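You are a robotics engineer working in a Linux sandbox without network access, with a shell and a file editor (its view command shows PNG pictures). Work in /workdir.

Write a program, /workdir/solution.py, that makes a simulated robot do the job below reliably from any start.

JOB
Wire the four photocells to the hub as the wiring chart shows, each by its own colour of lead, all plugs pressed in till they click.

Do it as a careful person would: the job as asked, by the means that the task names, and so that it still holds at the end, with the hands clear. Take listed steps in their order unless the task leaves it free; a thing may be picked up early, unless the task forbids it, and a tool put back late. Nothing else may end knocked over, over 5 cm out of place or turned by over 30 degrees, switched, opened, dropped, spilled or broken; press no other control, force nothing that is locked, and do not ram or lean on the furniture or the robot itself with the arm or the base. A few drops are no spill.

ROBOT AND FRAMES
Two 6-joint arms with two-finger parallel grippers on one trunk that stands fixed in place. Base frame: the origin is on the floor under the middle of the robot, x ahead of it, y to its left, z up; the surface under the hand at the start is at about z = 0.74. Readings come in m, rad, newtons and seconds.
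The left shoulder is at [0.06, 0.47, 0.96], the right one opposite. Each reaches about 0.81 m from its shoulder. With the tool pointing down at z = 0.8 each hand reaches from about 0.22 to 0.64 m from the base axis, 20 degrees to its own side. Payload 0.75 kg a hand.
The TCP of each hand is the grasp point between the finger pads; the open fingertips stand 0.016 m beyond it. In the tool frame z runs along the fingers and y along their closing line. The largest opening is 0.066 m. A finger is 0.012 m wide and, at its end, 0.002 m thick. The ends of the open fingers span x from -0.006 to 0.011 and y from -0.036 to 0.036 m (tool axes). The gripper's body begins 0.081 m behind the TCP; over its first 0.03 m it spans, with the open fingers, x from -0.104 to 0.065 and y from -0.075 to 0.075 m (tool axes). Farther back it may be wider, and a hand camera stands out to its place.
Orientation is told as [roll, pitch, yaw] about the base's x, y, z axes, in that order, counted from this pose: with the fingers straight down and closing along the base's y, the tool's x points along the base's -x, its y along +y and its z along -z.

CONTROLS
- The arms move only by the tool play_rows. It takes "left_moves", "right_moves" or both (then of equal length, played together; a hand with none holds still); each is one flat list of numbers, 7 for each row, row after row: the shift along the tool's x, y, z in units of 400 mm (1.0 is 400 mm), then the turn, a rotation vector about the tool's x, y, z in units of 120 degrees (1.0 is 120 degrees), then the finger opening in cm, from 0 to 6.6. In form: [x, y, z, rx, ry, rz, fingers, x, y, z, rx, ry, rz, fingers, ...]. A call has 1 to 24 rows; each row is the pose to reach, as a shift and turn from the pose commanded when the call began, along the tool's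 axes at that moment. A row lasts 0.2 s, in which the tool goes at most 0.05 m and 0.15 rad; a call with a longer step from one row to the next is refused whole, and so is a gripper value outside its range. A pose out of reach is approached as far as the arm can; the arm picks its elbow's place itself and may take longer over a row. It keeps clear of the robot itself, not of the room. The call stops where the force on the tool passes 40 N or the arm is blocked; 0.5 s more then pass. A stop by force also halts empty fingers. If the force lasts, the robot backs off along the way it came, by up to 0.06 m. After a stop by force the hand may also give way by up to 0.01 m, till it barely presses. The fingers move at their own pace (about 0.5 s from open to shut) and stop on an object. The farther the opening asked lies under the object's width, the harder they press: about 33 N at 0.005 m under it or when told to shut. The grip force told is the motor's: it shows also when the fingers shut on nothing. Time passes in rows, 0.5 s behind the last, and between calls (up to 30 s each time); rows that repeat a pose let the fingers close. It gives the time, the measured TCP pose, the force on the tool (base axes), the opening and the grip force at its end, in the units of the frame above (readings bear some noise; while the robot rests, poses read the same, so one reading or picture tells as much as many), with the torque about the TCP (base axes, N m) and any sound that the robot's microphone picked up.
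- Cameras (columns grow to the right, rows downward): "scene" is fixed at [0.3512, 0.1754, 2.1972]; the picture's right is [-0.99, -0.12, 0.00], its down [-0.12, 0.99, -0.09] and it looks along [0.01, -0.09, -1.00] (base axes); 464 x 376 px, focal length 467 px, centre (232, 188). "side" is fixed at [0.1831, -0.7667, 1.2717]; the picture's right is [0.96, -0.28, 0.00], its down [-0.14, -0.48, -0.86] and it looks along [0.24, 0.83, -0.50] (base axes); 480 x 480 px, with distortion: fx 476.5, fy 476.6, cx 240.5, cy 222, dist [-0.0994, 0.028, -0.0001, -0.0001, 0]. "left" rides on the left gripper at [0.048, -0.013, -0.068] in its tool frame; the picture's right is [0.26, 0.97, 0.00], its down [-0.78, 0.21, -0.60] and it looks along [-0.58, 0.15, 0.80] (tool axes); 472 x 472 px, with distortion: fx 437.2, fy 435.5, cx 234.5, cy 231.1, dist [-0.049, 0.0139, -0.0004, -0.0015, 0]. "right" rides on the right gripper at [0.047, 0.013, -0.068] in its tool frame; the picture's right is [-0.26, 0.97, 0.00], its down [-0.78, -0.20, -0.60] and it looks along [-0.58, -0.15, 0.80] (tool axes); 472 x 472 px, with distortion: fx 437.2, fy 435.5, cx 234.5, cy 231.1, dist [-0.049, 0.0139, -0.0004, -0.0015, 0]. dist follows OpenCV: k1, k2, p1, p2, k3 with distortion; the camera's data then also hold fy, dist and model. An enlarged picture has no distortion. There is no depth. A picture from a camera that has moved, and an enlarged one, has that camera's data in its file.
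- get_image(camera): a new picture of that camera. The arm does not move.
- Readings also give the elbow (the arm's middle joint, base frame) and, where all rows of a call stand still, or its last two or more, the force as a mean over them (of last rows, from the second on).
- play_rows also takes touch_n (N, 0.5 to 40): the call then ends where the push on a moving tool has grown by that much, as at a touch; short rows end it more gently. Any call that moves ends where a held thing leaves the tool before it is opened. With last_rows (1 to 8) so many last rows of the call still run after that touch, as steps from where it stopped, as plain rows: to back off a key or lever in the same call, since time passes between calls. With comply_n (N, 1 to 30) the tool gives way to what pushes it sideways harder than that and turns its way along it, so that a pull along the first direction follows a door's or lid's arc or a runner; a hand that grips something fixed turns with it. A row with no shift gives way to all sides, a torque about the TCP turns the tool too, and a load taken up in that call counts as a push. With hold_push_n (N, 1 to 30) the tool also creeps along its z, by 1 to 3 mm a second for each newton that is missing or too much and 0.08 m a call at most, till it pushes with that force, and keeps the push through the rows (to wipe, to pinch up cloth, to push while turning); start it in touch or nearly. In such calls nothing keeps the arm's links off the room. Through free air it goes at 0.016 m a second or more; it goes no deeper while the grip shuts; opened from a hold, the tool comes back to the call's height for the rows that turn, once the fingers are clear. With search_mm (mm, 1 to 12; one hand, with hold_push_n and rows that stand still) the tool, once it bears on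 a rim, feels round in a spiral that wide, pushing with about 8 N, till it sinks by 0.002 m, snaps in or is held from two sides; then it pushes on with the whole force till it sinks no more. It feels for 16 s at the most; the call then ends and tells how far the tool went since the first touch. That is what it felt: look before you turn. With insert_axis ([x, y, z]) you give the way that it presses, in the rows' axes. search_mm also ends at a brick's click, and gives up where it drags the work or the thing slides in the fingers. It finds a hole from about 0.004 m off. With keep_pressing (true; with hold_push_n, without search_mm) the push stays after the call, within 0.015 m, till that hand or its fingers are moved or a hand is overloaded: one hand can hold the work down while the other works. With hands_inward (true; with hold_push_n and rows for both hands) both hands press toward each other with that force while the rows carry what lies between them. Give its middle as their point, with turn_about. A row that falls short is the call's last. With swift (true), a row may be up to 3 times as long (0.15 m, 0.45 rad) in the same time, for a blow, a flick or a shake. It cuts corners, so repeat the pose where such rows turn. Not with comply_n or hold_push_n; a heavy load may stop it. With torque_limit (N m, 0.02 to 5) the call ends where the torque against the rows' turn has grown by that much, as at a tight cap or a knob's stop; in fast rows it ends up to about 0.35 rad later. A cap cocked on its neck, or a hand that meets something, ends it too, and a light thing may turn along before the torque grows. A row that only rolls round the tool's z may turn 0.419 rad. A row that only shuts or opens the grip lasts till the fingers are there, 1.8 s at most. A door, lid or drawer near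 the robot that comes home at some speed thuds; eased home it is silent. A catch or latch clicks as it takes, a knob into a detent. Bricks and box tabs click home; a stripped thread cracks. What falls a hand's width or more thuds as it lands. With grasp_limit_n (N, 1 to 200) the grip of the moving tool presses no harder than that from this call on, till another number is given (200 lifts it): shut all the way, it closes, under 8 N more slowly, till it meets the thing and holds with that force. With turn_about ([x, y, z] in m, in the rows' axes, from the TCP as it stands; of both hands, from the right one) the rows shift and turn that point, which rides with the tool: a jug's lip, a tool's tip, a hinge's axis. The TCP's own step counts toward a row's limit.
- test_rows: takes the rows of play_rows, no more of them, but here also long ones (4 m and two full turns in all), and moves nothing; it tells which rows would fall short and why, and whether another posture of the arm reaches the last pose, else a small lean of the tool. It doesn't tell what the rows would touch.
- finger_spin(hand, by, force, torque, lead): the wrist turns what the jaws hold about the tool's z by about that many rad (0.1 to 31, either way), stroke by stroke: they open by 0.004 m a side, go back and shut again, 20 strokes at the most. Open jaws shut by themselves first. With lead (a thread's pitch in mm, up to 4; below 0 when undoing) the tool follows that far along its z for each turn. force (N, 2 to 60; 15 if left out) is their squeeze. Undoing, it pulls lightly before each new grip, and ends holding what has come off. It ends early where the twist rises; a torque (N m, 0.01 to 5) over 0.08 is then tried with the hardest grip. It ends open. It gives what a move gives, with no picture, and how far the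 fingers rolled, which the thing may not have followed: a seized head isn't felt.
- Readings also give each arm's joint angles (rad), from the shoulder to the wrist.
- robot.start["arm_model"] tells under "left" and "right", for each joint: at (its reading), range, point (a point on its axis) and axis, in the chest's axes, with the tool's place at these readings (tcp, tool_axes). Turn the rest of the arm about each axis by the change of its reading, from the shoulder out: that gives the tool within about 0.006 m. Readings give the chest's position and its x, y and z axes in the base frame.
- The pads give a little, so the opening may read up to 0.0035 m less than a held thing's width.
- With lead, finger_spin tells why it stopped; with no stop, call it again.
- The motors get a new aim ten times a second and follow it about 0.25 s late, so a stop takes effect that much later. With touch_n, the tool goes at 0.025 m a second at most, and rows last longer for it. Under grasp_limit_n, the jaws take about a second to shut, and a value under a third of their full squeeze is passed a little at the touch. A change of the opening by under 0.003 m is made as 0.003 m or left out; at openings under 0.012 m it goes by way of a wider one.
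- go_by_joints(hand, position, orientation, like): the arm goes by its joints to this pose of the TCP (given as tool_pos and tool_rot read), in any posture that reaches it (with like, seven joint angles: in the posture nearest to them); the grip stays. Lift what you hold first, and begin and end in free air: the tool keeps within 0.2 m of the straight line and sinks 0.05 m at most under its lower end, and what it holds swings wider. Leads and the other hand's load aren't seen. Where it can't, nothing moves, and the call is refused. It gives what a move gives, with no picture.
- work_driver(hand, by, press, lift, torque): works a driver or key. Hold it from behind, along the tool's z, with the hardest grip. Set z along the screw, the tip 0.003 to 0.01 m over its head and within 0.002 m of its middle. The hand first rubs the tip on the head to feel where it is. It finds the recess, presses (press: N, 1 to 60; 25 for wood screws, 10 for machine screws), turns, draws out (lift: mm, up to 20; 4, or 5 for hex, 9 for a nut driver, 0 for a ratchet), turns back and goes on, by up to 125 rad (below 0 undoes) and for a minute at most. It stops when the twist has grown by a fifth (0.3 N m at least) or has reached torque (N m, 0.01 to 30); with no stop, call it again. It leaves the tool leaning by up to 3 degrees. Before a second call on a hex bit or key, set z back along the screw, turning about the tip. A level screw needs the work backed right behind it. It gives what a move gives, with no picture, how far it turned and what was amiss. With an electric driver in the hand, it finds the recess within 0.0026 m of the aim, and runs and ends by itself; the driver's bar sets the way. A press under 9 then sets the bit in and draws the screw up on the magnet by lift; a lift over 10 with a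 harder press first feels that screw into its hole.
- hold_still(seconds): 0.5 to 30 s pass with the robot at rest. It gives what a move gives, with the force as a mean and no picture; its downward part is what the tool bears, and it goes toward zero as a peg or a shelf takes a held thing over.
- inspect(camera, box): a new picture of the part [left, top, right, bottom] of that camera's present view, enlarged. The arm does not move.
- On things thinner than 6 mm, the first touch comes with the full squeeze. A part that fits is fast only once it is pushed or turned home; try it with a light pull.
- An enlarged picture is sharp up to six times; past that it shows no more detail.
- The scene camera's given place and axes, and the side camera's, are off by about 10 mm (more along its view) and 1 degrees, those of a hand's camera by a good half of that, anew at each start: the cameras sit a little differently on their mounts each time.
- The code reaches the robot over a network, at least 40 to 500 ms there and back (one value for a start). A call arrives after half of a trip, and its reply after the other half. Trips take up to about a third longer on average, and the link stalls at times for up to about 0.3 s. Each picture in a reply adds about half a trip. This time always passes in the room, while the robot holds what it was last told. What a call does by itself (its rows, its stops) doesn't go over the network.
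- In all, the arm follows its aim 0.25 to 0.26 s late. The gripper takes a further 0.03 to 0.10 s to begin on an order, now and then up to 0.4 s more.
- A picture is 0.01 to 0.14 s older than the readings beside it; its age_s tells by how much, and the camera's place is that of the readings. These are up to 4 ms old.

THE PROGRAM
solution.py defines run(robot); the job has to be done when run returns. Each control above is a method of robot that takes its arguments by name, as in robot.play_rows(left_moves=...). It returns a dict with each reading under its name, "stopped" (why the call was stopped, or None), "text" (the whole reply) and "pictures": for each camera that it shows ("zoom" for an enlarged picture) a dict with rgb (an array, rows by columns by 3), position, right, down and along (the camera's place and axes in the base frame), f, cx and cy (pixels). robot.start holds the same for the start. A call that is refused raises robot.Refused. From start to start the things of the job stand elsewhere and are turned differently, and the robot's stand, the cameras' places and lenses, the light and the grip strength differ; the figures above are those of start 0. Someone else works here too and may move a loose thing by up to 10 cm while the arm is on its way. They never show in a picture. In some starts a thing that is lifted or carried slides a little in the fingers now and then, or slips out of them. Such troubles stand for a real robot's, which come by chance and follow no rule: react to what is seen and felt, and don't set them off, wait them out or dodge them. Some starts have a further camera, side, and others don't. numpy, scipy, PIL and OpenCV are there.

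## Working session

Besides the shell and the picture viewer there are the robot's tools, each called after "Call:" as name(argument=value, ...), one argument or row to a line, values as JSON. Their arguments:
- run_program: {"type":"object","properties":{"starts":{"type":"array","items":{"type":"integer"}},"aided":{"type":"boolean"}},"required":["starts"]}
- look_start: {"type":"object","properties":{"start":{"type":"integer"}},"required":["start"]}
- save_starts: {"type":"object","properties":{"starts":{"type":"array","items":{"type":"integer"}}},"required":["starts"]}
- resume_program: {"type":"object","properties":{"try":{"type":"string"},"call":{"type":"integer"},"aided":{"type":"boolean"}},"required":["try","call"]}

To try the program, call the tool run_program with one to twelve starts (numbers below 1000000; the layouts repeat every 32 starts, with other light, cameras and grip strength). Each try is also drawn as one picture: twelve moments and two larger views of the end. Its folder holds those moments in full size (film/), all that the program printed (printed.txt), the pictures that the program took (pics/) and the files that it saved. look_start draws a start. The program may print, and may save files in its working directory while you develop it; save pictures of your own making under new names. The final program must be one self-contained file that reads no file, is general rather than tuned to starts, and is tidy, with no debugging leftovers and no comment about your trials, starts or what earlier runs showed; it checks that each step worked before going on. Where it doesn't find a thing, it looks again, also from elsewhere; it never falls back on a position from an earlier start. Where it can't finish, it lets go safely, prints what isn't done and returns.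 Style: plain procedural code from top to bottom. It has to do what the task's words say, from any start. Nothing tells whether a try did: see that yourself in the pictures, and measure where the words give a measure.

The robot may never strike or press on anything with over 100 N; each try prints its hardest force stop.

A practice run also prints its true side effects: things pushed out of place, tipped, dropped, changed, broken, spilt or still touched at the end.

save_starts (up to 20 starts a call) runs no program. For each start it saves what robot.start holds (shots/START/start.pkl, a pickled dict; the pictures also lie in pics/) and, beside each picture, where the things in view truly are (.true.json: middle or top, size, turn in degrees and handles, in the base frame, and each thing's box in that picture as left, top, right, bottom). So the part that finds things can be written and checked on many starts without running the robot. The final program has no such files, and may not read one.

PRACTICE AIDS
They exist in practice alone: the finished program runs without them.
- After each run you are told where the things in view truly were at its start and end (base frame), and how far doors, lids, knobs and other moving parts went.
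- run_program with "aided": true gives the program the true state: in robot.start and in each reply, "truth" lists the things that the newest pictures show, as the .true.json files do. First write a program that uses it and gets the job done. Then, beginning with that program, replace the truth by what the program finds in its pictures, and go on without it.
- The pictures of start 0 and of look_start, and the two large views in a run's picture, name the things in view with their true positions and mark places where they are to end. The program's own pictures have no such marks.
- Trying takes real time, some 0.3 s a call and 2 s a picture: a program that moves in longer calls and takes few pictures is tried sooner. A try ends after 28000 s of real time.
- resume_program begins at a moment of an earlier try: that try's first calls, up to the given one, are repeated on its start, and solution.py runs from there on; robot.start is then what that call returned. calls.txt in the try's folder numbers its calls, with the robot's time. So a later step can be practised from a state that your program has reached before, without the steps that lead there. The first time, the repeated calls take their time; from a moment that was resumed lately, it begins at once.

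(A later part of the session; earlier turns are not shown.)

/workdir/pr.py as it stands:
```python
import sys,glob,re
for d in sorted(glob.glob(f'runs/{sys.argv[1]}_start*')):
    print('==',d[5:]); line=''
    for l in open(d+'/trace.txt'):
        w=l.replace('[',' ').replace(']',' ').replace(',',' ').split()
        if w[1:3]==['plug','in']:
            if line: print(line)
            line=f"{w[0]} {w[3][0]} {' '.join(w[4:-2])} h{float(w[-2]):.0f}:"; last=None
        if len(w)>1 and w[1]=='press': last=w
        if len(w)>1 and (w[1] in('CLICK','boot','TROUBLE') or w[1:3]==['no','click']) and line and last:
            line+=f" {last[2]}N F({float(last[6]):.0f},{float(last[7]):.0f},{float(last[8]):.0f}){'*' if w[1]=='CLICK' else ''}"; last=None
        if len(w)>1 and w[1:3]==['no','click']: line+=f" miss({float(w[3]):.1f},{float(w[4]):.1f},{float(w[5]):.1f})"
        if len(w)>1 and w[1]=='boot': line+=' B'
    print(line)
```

Call:
run_program(
  starts=[11,12,13,14,15,16,17,18,19,20],
)

```text
start 11: the program ran to its end; ended at 704 s after 507 calls; force stops 0; side effects: none; picture: runs/029_start11/film.png
truly, at the start (base frame, m): yellow lead middle [0.401, -0.28, 0.744]; yellow plug middle [0.277, -0.324, 0.746], turned -60.0 degrees; yellow plug middle [0.308, -0.36, 0.746], turned -63.0 degrees; green lead middle [0.449, 0.364, 0.743]; green plug middle [0.324, 0.336, 0.746], turned -67.0 degrees; green plug middle [0.343, 0.292, 0.746], turned -67.0 degrees; blue lead middle [0.451, 0.473, 0.743]; blue plug middle [0.324, 0.478, 0.746], turned -82.0 degrees; blue plug middle [0.33, 0.431, 0.746], turned -82.0 degrees; red lead middle [0.398, -0.221, 0.745]; red plug middle [0.294, -0.163, 0.746], turned -103.0 degrees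; red plug middle [0.27, -0.19, 0.746], turned -109.0 degrees; wiring chart middle [0.65, 0.128, 0.873], turned -96.0 degrees
truly, at the end (base frame, m): yellow lead middle [0.358, 0.087, 0.844]; yellow plug middle [0.35, -0.027, 0.801], turned 72.0 degrees; yellow plug middle [0.462, 0.141, 0.837], turned 109.0 degrees; green lead middle [0.376, 0.032, 0.853]; green plug middle [0.462, 0.067, 0.837], turned 124.0 degrees; green plug middle [0.35, 0.125, 0.802], turned 121.0 degrees; blue lead middle [0.364, -0.06, 0.839]; blue plug middle [0.462, -0.007, 0.837], turned 49.0 degrees; blue plug middle [0.35, -0.065, 0.802], turned 39.0 degrees; red lead middle [0.407, 0.016, 0.817]; red plug middle [0.462, -0.081, 0.838], turned -108.0 degrees; red plug middle [0.35, 0.049, 0.802], turned -55.0 degrees; short belt module middle [0.275, -0.77, 0.747], turned -91.0 degrees; long belt module middle [0.185, -0.785, 0.747], turned -88.0 degrees; long belt module middle [0.365, -0.785, 0.747], turned -91.0 degrees; long belt module middle [0.275, -0.885, 0.747], turned -93.0 degrees
All four photocells are wired; each plug clicked home.

start 12: the program ran to its end; ended at 2147 s after 1208 calls; force stops 11, the hardest at 58 N; side effects: none; picture: runs/029_start12/film.png
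truly, at the start (base frame, m): yellow lead middle [0.414, -0.465, 0.743]; yellow plug middle [0.301, -0.405, 0.746], turned -107.0 degrees; yellow plug middle [0.287, -0.451, 0.746], turned -107.0 degrees; green lead middle [0.4, 0.259, 0.743]; green plug middle [0.277, 0.222, 0.746], turned -63.0 degrees; green plug middle [0.299, 0.18, 0.746], turned -63.0 degrees; blue lead middle [0.44, 0.421, 0.743]; blue plug middle [0.317, 0.387, 0.746], turned -63.0 degrees; blue plug middle [0.338, 0.344, 0.746], turned -63.0 degrees; red lead middle [0.396, -0.264, 0.743]; red plug middle [0.269, -0.26, 0.746], turned -81.0 degrees; red plug middle [0.276, -0.307, 0.746], turned -81.0 degrees; wiring chart middle [0.653, -0.105, 0.873], turned -98.0 degrees
truly, at the end (base frame, m): yellow lead middle [0.414, -0.055, 0.834]; yellow plug middle [0.462, 0.041, 0.838], turned 100.0 degrees; yellow plug middle [0.351, -0.127, 0.802], turned -79.0 degrees; green lead middle [0.36, -0.023, 0.84]; green plug middle [0.461, -0.033, 0.839], turned 51.0 degrees; green plug middle [0.35, 0.025, 0.801], turned -2.0 degrees; blue lead middle [0.362, -0.142, 0.837]; blue plug middle [0.462, -0.107, 0.838], turned 49.0 degrees; blue plug middle [0.35, -0.164, 0.802], turned 111.0 degrees; red lead middle [0.434, -0.072, 0.833]; red plug middle [0.277, -0.036, 0.754], turned 179.0 degrees; red plug middle [0.462, -0.18, 0.838], turned -78.0 degrees; short belt module middle [0.275, -0.87, 0.747], turned -91.0 degrees; long belt module middle [0.185, -0.885, 0.747], turned -88.0 degrees; long belt module middle [0.365, -0.885, 0.747], turned -91.0 degrees
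truly, parts that move: door lever turns from 0 (shut) to 40 (open) degrees: -0 at the start, -0 to -0 on the way, -0 at the end; door turns from 0 (shut) to 100 (open) degrees: 0 at the start, 0 to 0 on the way, 0 at the end
The blue lead is put down again: stopped in row 4 (right hand): the force on the tool passed its limit at 40 N (the readings are from after the stop); the commanded pose is now the measured one.
The blue lead is put down again: stopped in row 4 (right hand): the force on the tool passed its limit at 56 N (the readings are from after the stop); the commanded pose is now the measured one.
The red lead is put down again: stopped in row 4 (left hand): the force on the tool passed its limit at 40 N (the readings are from after the stop); the commanded pose is now the measured one.
The yellow lead is put down again: no yellow plug hangs in view.
The red lead is put down again: the red lead is no longer where it was.
The red lead is put down again: the red lead is no longer where it was.
Not done: the red lead from OUTFEED to port 3.

start 13: the program ran to its end; ended at 996 s after 623 calls; force stops 0; side effects: none; picture: runs/029_start13/film.png
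truly, at the start (base frame, m): yellow lead middle [0.376, -0.386, 0.743]; yellow plug middle [0.288, -0.293, 0.746], turned -125.0 degrees; yellow plug middle [0.26, -0.333, 0.746], turned -125.0 degrees; green lead middle [0.44, 0.215, 0.743]; green plug middle [0.338, 0.268, 0.746], turned -128.0 degrees; green plug middle [0.309, 0.23, 0.746], turned -128.0 degrees; blue lead middle [0.542, 0.32, 0.743]; blue plug middle [0.435, 0.39, 0.746], turned -112.0 degrees; blue plug middle [0.417, 0.345, 0.746], turned -112.0 degrees; red lead middle [0.398, -0.16, 0.743]; red plug middle [0.267, -0.166, 0.746], turned -69.0 degrees; red plug middle [0.284, -0.211, 0.746], turned -69.0 degrees; wiring chart middle [0.683, -0.03, 0.873], turned -94.0 degrees
truly, at the end (base frame, m): yellow lead middle [0.403, 0.089, 0.85]; yellow plug middle [0.4, -0.027, 0.801], turned 71.0 degrees; yellow plug middle [0.512, 0.141, 0.837], turned 65.0 degrees; green lead middle [0.467, 0.134, 0.823]; green plug middle [0.4, 0.124, 0.801], turned -161.0 degrees; green plug middle [0.512, 0.067, 0.838], turned 54.0 degrees; blue lead middle [0.45, -0.1, 0.849]; blue plug middle [0.399, -0.065, 0.802], turned -150.0 degrees; blue plug middle [0.512, -0.007, 0.838], turned -60.0 degrees; red lead middle [0.434, -0.062, 0.826]; red plug middle [0.512, -0.081, 0.837], turned -143.0 degrees; red plug middle [0.4, 0.049, 0.801], turned -147.0 degrees; short belt module middle [0.325, -0.77, 0.747], turned -91.0 degrees; long belt module middle [0.235, -0.785, 0.747], turned -88.0 degrees; long belt module middle [0.415, -0.785, 0.747], turned -91.0 degrees; short belt module middle [0.235, -0.885, 0.747], turned -88.0 degrees
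All four photocells are wired; each plug clicked home.

start 14: the program ran to its end; ended at 821 s after 541 calls; force stops 0; side effects: none; picture: runs/029_start14/film.png
truly, at the start (base frame, m): yellow lead middle [0.472, -0.282, 0.743]; yellow plug middle [0.357, -0.329, 0.746], turned -61.0 degrees; yellow plug middle [0.376, -0.369, 0.746], turned -56.0 degrees; green lead middle [0.421, 0.387, 0.745]; green plug middle [0.301, 0.348, 0.746], turned -64.0 degrees; green plug middle [0.321, 0.305, 0.746], turned -62.0 degrees; blue lead middle [0.435, 0.463, 0.744]; blue plug middle [0.303, 0.458, 0.746], turned -79.0 degrees; blue plug middle [0.323, 0.412, 0.746], turned -80.0 degrees; red lead middle [0.423, -0.175, 0.743]; red plug middle [0.325, -0.089, 0.746], turned -121.0 degrees; red plug middle [0.305, -0.133, 0.746], turned -120.0 degrees
truly, at the end (base frame, m): yellow lead middle [0.406, 0.122, 0.844]; yellow plug middle [0.399, 0.024, 0.802], turned 145.0 degrees; yellow plug middle [0.512, 0.191, 0.838], turned 71.0 degrees; green lead middle [0.484, 0.115, 0.819]; green plug middle [0.401, 0.175, 0.802], turned 107.0 degrees; green plug middle [0.512, 0.117, 0.837], turned -170.0 degrees; blue lead middle [0.454, -0.031, 0.821]; blue plug middle [0.401, -0.015, 0.802], turned -136.0 degrees; blue plug middle [0.512, 0.043, 0.837], turned -65.0 degrees; red lead middle [0.453, 0.068, 0.817]; red plug middle [0.4, 0.099, 0.802], turned 75.0 degrees; red plug middle [0.512, -0.031, 0.837], turned 111.0 degrees; short belt module middle [0.325, -0.72, 0.747], turned -91.0 degrees; long belt module middle [0.235, -0.735, 0.747], turned -88.0 degrees; long belt module middle [0.415, -0.735, 0.747], turned -91.0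 degrees; short belt module middle [0.235, -0.835, 0.747], turned -88.0 degrees
All four photocells are wired; each plug clicked home.

start 15: the program ran to its end; ended at 674 s after 544 calls; force stops 0; side effects: none; picture: runs/029_start15/film.png
truly, at the start (base frame, m): yellow lead middle [0.442, -0.349, 0.743]; yellow plug middle [0.352, -0.258, 0.746], turned -125.0 degrees; yellow plug middle [0.325, -0.297, 0.746], turned -125.0 degrees; green lead middle [0.369, 0.368, 0.743]; green plug middle [0.24, 0.37, 0.746], turned -80.0 degrees; green plug middle [0.249, 0.323, 0.746], turned -80.0 degrees; blue lead middle [0.47, 0.435, 0.743]; blue plug middle [0.347, 0.469, 0.746], turned -94.0 degrees; blue plug middle [0.343, 0.421, 0.746], turned -94.0 degrees; red lead middle [0.429, -0.059, 0.743]; red plug middle [0.299, -0.07, 0.746], turned -64.0 degrees; red plug middle [0.32, -0.113, 0.746], turned -64.0 degrees; wiring chart middle [0.641, 0.047, 0.873], turned -90.0 degrees
truly, at the end (base frame, m): yellow lead middle [0.354, 0.189, 0.857]; yellow plug middle [0.351, 0.073, 0.802], turned 64.0 degrees; yellow plug middle [0.462, 0.241, 0.838], turned 72.0 degrees; green lead middle [0.426, 0.166, 0.821]; green plug middle [0.462, 0.168, 0.839], turned -153.0 degrees; green plug middle [0.35, 0.224, 0.802], turned -16.0 degrees; blue lead middle [0.408, 0.017, 0.82]; blue plug middle [0.35, 0.035, 0.801], turned -123.0 degrees; blue plug middle [0.462, 0.093, 0.838], turned -68.0 degrees; red lead middle [0.44, 0.132, 0.834]; red plug middle [0.462, 0.02, 0.837], turned -155.0 degrees; red plug middle [0.35, 0.15, 0.801], turned -54.0 degrees; short belt module middle [0.275, -0.67, 0.747], turned -91.0 degrees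; long belt module middle [0.365, -0.685, 0.747], turned -91.0 degrees; long belt module middle [0.275, -0.785, 0.747], turned -93.0 degrees; short belt module middle [0.365, -0.785, 0.747], turned -93.0 degrees
All four photocells are wired; each plug clicked home.

start 16: the program ran to its end; ended at 831 s after 653 calls; force stops 0; side effects: none; picture: runs/029_start16/film.png
truly, at the start (base frame, m): yellow lead middle [0.424, -0.258, 0.743]; yellow plug middle [0.296, -0.244, 0.746], turned -82.0 degrees; yellow plug middle [0.303, -0.291, 0.746], turned -82.0 degrees; green lead middle [0.59, 0.295, 0.743]; green plug middle [0.473, 0.346, 0.746], turned -103.0 degrees; green plug middle [0.462, 0.3, 0.746], turned -103.0 degrees; blue lead middle [0.591, 0.432, 0.743]; blue plug middle [0.47, 0.474, 0.746], turned -98.0 degrees; blue plug middle [0.463, 0.427, 0.746], turned -98.0 degrees; red lead middle [0.585, -0.179, 0.743]; red plug middle [0.465, -0.167, 0.746], turned -94.0 degrees; red plug middle [0.461, -0.215, 0.746], turned -94.0 degrees
truly, at the end (base frame, m): yellow lead middle [0.453, 0.137, 0.838]; yellow plug middle [0.45, 0.023, 0.801], turned 97.0 degrees; yellow plug middle [0.562, 0.191, 0.838], turned 47.0 degrees; green lead middle [0.528, 0.11, 0.837]; green plug middle [0.562, 0.117, 0.837], turned -99.0 degrees; green plug middle [0.45, 0.176, 0.802], turned -14.0 degrees; blue lead middle [0.543, -0.008, 0.835]; blue plug middle [0.562, 0.043, 0.837], turned -103.0 degrees; blue plug middle [0.451, -0.015, 0.801], turned 81.0 degrees; red lead middle [0.483, 0.046, 0.864]; red plug middle [0.562, -0.031, 0.838], turned -99.0 degrees; red plug middle [0.451, 0.099, 0.802], turned 114.0 degrees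; long belt module middle [0.285, -0.735, 0.747], turned -88.0 degrees; short belt module middle [0.375, -0.72, 0.747], turned -91.0 degrees; long belt module middle [0.465, -0.735, 0.747], turned -91.0 degrees; long belt module middle [0.375, -0.835, 0.747], turned -93.0 degrees
The red lead is put down again: the red plug does not show between the fingers.
All four photocells are wired; each plug clicked home.

start 17: the program ran to its end; ended at 214 s after 92 calls; force stops 0; side effects: none; picture: runs/029_start17/film.png
truly, at the start (base frame, m): yellow lead middle [0.426, -0.234, 0.743]; yellow plug middle [0.3, -0.256, 0.746], turned -69.0 degrees; yellow plug middle [0.318, -0.301, 0.746], turned -69.0 degrees; green lead middle [0.538, 0.487, 0.743]; green plug middle [0.423, 0.43, 0.746], turned -53.0 degrees; green plug middle [0.452, 0.392, 0.746], turned -53.0 degrees; blue lead middle [0.404, 0.568, 0.743]; blue plug middle [0.286, 0.519, 0.746], turned -56.0 degrees; blue plug middle [0.312, 0.479, 0.746], turned -56.0 degrees; red lead middle [0.409, -0.113, 0.743]; red plug middle [0.282, -0.108, 0.746], turned -81.0 degrees; red plug middle [0.289, -0.156, 0.746], turned -81.0 degrees; wiring chart middle [0.677, 0.266, 0.873], turned -80.0 degrees
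truly, at the end (base frame, m): yellow lead middle [0.426, -0.234, 0.743]; yellow plug middle [0.3, -0.256, 0.746], turned -69.0 degrees; yellow plug middle [0.318, -0.301, 0.746], turned -69.0 degrees; green lead middle [0.538, 0.487, 0.743]; green plug middle [0.423, 0.43, 0.746], turned -53.0 degrees; green plug middle [0.452, 0.392, 0.746], turned -53.0 degrees; blue lead middle [0.404, 0.568, 0.743]; blue plug middle [0.286, 0.519, 0.746], turned -56.0 degrees; blue plug middle [0.312, 0.479, 0.746], turned -56.0 degrees; red lead middle [0.409, -0.113, 0.743]; red plug middle [0.282, -0.108, 0.746], turned -81.0 degrees; red plug middle [0.289, -0.156, 0.746], turned -81.0 degrees; short belt module middle [0.325, -0.67, 0.747], turned -91.0 degrees; long belt module middle [0.235, -0.685, 0.747], turned -88.0 degrees; long belt module middle [0.415, -0.685, 0.747], turned -91.0 degrees; short belt module middle [0.235, -0.785, 0.747], turned -88.0 degrees
Nothing is wired: the chart can't be read.

start 18: the program ran to its end; ended at 1797 s after 1247 calls; force stops 1, the hardest at 40 N; side effects: none; picture: runs/029_start18/film.png
truly, at the start (base frame, m): yellow lead middle [0.374, -0.47, 0.743]; yellow plug middle [0.276, -0.387, 0.746], turned -119.0 degrees; yellow plug middle [0.253, -0.429, 0.746], turned -119.0 degrees; green lead middle [0.462, 0.18, 0.743]; green plug middle [0.358, 0.248, 0.746], turned -120.0 degrees; green plug middle [0.334, 0.207, 0.746], turned -120.0 degrees; blue lead middle [0.386, 0.287, 0.743]; blue plug middle [0.262, 0.318, 0.746], turned -93.0 degrees; blue plug middle [0.259, 0.27, 0.746], turned -93.0 degrees; red lead middle [0.389, -0.295, 0.743]; red plug middle [0.263, -0.273,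 0.746], turned -89.0 degrees; red plug middle [0.264, -0.321, 0.746], turned -89.0 degrees; wiring chart middle [0.646, -0.093, 0.873], turned -86.0 degrees
truly, at the end (base frame, m): yellow lead middle [0.354, 0.045, 0.844]; yellow plug middle [0.349, -0.076, 0.802], turned 52.0 degrees; yellow plug middle [0.462, 0.091, 0.838], turned 58.0 degrees; green lead middle [0.364, 0.007, 0.83]; green plug middle [0.462, 0.017, 0.837], turned 83.0 degrees; green plug middle [0.35, 0.075, 0.801], turned 34.0 degrees; blue lead middle [0.354, -0.084, 0.829]; blue plug middle [0.462, -0.057, 0.838], turned 55.0 degrees; blue plug middle [0.349, -0.115, 0.802], turned -12.0 degrees; red lead middle [0.395, -0.036, 0.855]; red plug middle [0.462, -0.131, 0.837], turned -81.0 degrees; red plug middle [0.351, -0.001, 0.801], turned 33.0 degrees; long belt module middle [0.365, -0.835, 0.747], turned -91.0 degrees
The red lead is put down again: stopped in row 6 (left hand): the force on the tool passed its limit at 40 N (the readings are from after the stop); the commanded pose is now the measured one.
All four photocells are wired; each plug clicked home.

start 19: the program ran to its end; ended at 1275 s after 749 calls; force stops 3, the hardest at 60 N; side effects: none; picture: runs/029_start19/film.png
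truly, at the start (base frame, m): yellow lead middle [0.317, -0.3, 0.744]; yellow plug middle [0.19, -0.304, 0.746], turned -83.0 degrees; yellow plug middle [0.199, -0.346, 0.746], turned -78.0 degrees; green lead middle [0.306, 0.278, 0.743]; green plug middle [0.214, 0.247, 0.746], turned -95.0 degrees; green plug middle [0.21, 0.199, 0.746], turned -95.0 degrees; blue lead middle [0.35, 0.531, 0.743]; blue plug middle [0.222, 0.526, 0.746], turned -77.0 degrees; blue plug middle [0.232, 0.48, 0.746], turned -77.0 degrees; red lead middle [0.392, -0.254, 0.744]; red plug middle [0.298, -0.166, 0.746], turned -122.0 degrees; red plug middle [0.275, -0.208, 0.746], turned -121.0 degrees; wiring chart middle [0.597, 0.048, 0.873], turned -87.0 degrees
truly, at the end (base frame, m): yellow lead middle [0.39, 0.09, 0.839]; yellow plug middle [0.301, 0.023, 0.802], turned 177.0 degrees; yellow plug middle [0.412, 0.191, 0.838], turned 103.0 degrees; green lead middle [0.358, 0.095, 0.842]; green plug middle [0.412, 0.117, 0.838], turned -115.0 degrees; green plug middle [0.3, 0.175, 0.803], turned -86.0 degrees; blue lead middle [0.33, 0.001, 0.836]; blue plug middle [0.299, -0.015, 0.801], turned -169.0 degrees; blue plug middle [0.411, 0.044, 0.838], turned -112.0 degrees; red lead middle [0.353, 0.068, 0.818]; red plug middle [0.412, -0.03, 0.839], turned -117.0 degrees; red plug middle [0.3, 0.098, 0.801], turned -40.0 degrees; short belt module middle [0.225, -0.72, 0.747], turned -91.0 degrees; long belt module middle [0.315, -0.735, 0.747], turned -91.0 degrees; short belt module middle [0.397, -0.835, 0.747], turned -87.0 degrees
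The green lead is put down again: stopped in row 2 (right hand): the force on the tool passed its limit at 40 N (the readings are from after the stop); the commanded pose is now the measured one.
The green lead is put down again: stopped in row 7 (right hand): the force on the tool passed its limit at 60 N (the readings are from after the stop); the commanded pose is now the measured one.
All four photocells are wired; each plug clicked home.

start 20: the program ran to its end; ended at 802 s after 586 calls; force stops 0; side effects: none; picture: runs/029_start20/film.png
truly, at the start (base frame, m): yellow lead middle [0.375, -0.327, 0.743]; yellow plug middle [0.249, -0.353, 0.746], turned -67.0 degrees; yellow plug middle [0.268, -0.397, 0.746], turned -67.0 degrees; green lead middle [0.454, 0.302, 0.743]; green plug middle [0.333, 0.346, 0.746], turned -99.0 degrees; green plug middle [0.326, 0.298, 0.746], turned -99.0 degrees; blue lead middle [0.455, 0.517, 0.743]; blue plug middle [0.329, 0.496, 0.746], turned -70.0 degrees; blue plug middle [0.345, 0.451, 0.746], turned -70.0 degrees; red lead middle [0.332, -0.153, 0.743]; red plug middle [0.203, -0.136, 0.746], turned -80.0 degrees; wiring chart middle [0.645, 0.061, 0.873], turned -89.0 degrees
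truly, at the end (base frame, m): yellow lead middle [0.353, 0.086, 0.869]; yellow plug middle [0.35, -0.027, 0.801], turned 79.0 degrees; yellow plug middle [0.462, 0.141, 0.838], turned 60.0 degrees; green lead middle [0.379, 0.034, 0.838]; green plug middle [0.462, 0.067, 0.837], turned 125.0 degrees; green plug middle [0.35, 0.124, 0.802], turned 126.0 degrees; blue lead middle [0.384, -0.07, 0.82]; blue plug middle [0.35, -0.065, 0.801], turned 163.0 degrees; blue plug middle [0.462, -0.007, 0.837], turned -78.0 degrees; red lead middle [0.408, 0.02, 0.816]; red plug middle [0.35, 0.049, 0.802], turned 89.0 degrees; red plug middle [0.462, -0.081, 0.838], turned 90.0 degrees; short belt module middle [0.275, -0.77, 0.747], turned -91.0 degrees; long belt module middle [0.365, -0.785, 0.747], turned -91.0 degrees; long belt module middle [0.275, -0.885, 0.747], turned -93.0 degrees; short belt module middle [0.365, -0.885, 0.747], turned -93.0 degrees
All four photocells are wired; each plug clicked home.
```

```bash
cd /workdir && ls && wc -l src/*.py
```

```text
at.py
build.sh
dev.py
exp
lg.py
mont.py
mp.py
pics
pr.py
runs
shots
solution.py
src
start0
sub.py
tb.sh
tmp
tr.sh
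   25 src/00_head.py
   66 src/10_geometry.py
  202 src/20_arm.py
  168 src/30_pictures.py
   36 src/40_fingers.py
   28 src/45_cameras.py
  103 src/50_rig.py
   47 src/52_chart.py
  201 src/55_plugs.py
  121 src/60_survey.py
  148 src/65_room.py
  271 src/70_steps.py
  118 src/75_plugging.py
  175 src/80_job.py
 1709 total
```

```bash
cd /workdir && cat tb.sh && ./tb.sh 029 && python pr.py 029
```

```text
#!/bin/sh
# tb.sh RUN : troubles of each start of a run
for d in runs/$1_start*; do printf "%s: " ${d#runs/}; grep -E "TROUBLE|no click|boot|ALL DONE|PULLED|Error|HEARD [^Ns]" $d/trace.txt | sed -E 's/\(the readings.*//; s/; the commanded.*//; s/ STOP None//' | cut -c1-110 | tr '\n' '|'; echo; done
029_start11: 704 ALL DONE|
029_start12: 836 TROUBLE stopped in row 4 (right hand): the force on the tool passed its limit at 41 N |854 HEARD thud|856 PULLED OUTFEED|903 TROUBLE stopped in row 2 (right hand): the force on the tool passed its limit at 44 N |924 HEARD pop|927 HEARD thud|927 PULLED port 5|1015 HEARD pop|1024 TROUBLE stopped in row 17 (left hand): the force on the tool passed its limit at 40 N |1036 TROUBLE stopped in row 3 (left hand): the force on the tool passed its limit at 40 N |1057 TROUBLE stopped in row 4 (left hand): the force on the tool passed its limit at 40 N |1072 HEARD thud|1156 HEARD pop|1201 TROUBLE no yellow plug hangs in view|1250 TROUBLE no yellow plug hangs in view|1299 TROUBLE no yellow plug hangs in view|1411 HEARD pop|1641 TROUBLE the red lead is no longer where it was|1683 TROUBLE the red lead is no longer where it was|1725 TROUBLE the red lead is no longer where it was|2050 TROUBLE the red lead is no longer where it was|2090 TROUBLE the red lead is no longer where it was|2131 TROUBLE the red lead is no longer where it was|
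029_start13: 586 no click [-0.1519  0.1946 -8.4117]|996 ALL DONE|
029_start14: 820 ALL DONE|
029_start15: 674 ALL DONE|
029_start16: 287 TROUBLE the red plug does not show between the fingers|288 TROUBLE the red plug does not show between the fingers|290 TROUBLE the red plug does not show between the fingers|830 ALL DONE|
029_start17: 
029_start18: 364 no click [-1.081  -0.0851 -5.343 ]|443 TROUBLE the left hand does not get to its place|519 no click [-1.0111 -0.0536 -6.2093]|620 no click [-0.7871 -0.0861 -5.5416]|629 boot 5.7|761 no click [-0.0266 -0.8597 -5.6639]|770 boot 1.1|850 TROUBLE the left hand does not get to its place|926 no click [-0.8316 -0.5771 -6.2175]|1027 no click [-0.8496 -0.3459 -6.8842]|1036 boot 5.7|1167 no click [-0.5657 -0.7263 -5.8353]|1175 boot 5.3|1193 TROUBLE stopped in row 6 (left hand): the force on the tool passed its limit at 40 N |1797 ALL DONE|
029_start19: 169 TROUBLE the right hand has lost the lead|286 TROUBLE no green plug hangs in view|347 TROUBLE stopped in row 2 (right hand): the force on the tool passed its limit at 40 N |740 no click [-1.339  -0.0883 -8.7467]|1167 TROUBLE stopped in row 18 (right hand): the force on the tool passed its limit at 49 N |1172 TROUBLE stopped in row 9 (right hand): the arm was blocked (hand on something outside)|1176 TROUBLE stopped in row 7 (right hand): the force on the tool passed its limit at 60 N |1274 ALL DONE|
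029_start20: 802 ALL DONE|
== 029_start11
139 l OUTFEED h-25: 17N F(2,-3,15)*
203 l port 3 h-25: 14N F(3,3,12)*
292 l LANE h-5: 14N F(3,-1,12)*
352 l port 5 h-25: 20N F(4,-6,20)*
446 r WIDE h85: 14N F(4,4,14)*
509 r port 1 h35: 17N F(4,8,16)*
603 r PUSHER h5: 11N F(5,4,10)*
668 r port 6 h25: 11N F(4,5,9)*
== 029_start12
176 r OUTFEED h5: 17N F(6,0,15)*
264 r port 3 h25: 14N F(2,3,12)*
380 r WIDE h5: 14N F(5,3,13)*
469 r port 1 h25: 17N F(5,5,17)*
591 l LANE h-10: 11N F(3,-3,12)*
677 l port 5 h-35: 11N F(2,-4,9)*
794 r PUSHER h5: 20N F(6,1,17)*
1470 r PUSHER h5: 17N F(6,3,16)*
1558 r port 6 h85: 17N F(5,7,13)*
1809 r LANE h25: 11N F(5,5,10)*
1968 r port 5 h-20: 11N F(0,-1,12)*
== 029_start13
161 l OUTFEED h-30: 17N F(6,-7,13)*
248 l port 3 h-80: 17N F(1,-4,15)*
356 r WIDE h25: 14N F(8,11,11)*
444 r port 1 h30: 11N F(4,9,9)*
545 r PUSHER h15: 20N F(2,0,18) miss(-0.2,0.2,-8.4) 20N F(3,3,19)*
757 r port 6 h15: 14N F(8,5,8)*
868 l LANE h-70: 17N F(3,-4,13)*
951 l port 5 h-25: 11N F(3,-2,10)*
== 029_start14
150 l OUTFEED h-20: 17N F(7,-7,16)*
227 l port 3 h-20: 17N F(3,3,16)*
336 l WIDE h-70: 20N F(3,-3,19)*
410 l port 1 h-10: 14N F(1,0,12)*
509 r PUSHER h20: 20N F(3,6,20)*
587 r port 6 h20: 20N F(1,-2,18)*
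697 l LANE h-65: 20N F(4,-3,17)*
770 l port 5 h-20: 20N F(5,-5,18)*
== 029_start15
121 l OUTFEED h-15: 17N F(4,-5,17)*
183 l port 3 h-80: 20N F(2,-7,19)*
275 l WIDE h-65: 11N F(2,-4,8)*
331 l port 1 h-95: 17N F(-0,-4,19)*
413 r PUSHER h25: 11N F(5,8,11)*
477 r port 6 h30: 20N F(4,6,18)*
565 l LANE h-60: 14N F(1,-1,12)*
635 l port 5 h-20: 17N F(5,-2,16)*
== 029_start16
131 l WIDE h-5: 14N F(8,-5,12)*
192 l port 1 h-70: 14N F(4,-5,10)*
365 l LANE h-65: 14N F(4,-1,13)*
432 l port 5 h-15: 14N F(1,1,12)*
524 l PUSHER h-15: 17N F(5,-2,17)*
593 l port 6 h5: 14N F(3,-5,15)*
723 r OUTFEED h70: 20N F(9,6,18)*
785 r port 3 h30: 20N F(4,2,17)*
== 029_start17

== 029_start18
146 r WIDE h15: 20N F(5,4,19)*
223 r port 1 h30: 17N F(4,4,15)*
325 l OUTFEED h-40: 20N F(-1,5,22) miss(-1.1,-0.1,-5.3)
480 l OUTFEED h-40: 20N F(3,-5,20) miss(-1.0,-0.1,-6.2) 20N F(-0,2,21) miss(-0.8,-0.1,-5.5) B 20N F(5,-7,23) miss(-0.0,-0.9,-5.7) B
887 l OUTFEED h-35: 20N F(6,-8,19) miss(-0.8,-0.6,-6.2) 20N F(5,-12,20) miss(-0.8,-0.3,-6.9) B 20N F(5,-9,23) miss(-0.6,-0.7,-5.8) B 24N F(-7,12,29)
1279 r PUSHER h10: 11N F(0,-1,8)*
1355 r port 6 h20: 17N F(6,6,15)*
1458 l LANE h-75: 14N F(7,-7,8)*
1532 l port 5 h-30: 17N F(6,-7,13)*
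1660 r OUTFEED h15: 20N F(7,5,18)*
1755 r port 3 h25: 14N F(3,4,13)*
== 029_start19
232 l WIDE h-20: 11N F(6,-4,9)*
339 r port 1 h85:
436 l OUTFEED h-20: 20N F(6,-5,18)*
523 l port 3 h-90: 14N F(4,-6,12)*
698 l LANE h-10: 20N F(7,-2,18) miss(-1.3,-0.1,-8.7) 20N F(8,-5,16)*
905 l port 5 h25: 11N F(-1,7,12)*
1019 r PUSHER h5: 14N F(3,4,11)*
1098 r port 6 h95: 14N F(3,3,13)*
1161 r port 1 h45:
1169 r port 1 h45:
1174 r port 1 h45:
1214 r port 1 h45: 17N F(2,10,13)*
== 029_start20
134 l OUTFEED h-25: 14N F(6,-6,11)*
236 l port 3 h-25: 11N F(2,-2,10)*
320 r WIDE h85: 20N F(6,8,18)*
391 r port 1 h30: 17N F(2,7,16)*
487 l LANE h-75: 14N F(3,-4,10)*
547 l port 5 h-25: 11N F(4,-2,10)*
638 r PUSHER h0: 20N F(7,5,19)*
758 r port 6 h25: 17N F(3,5,15)*
```

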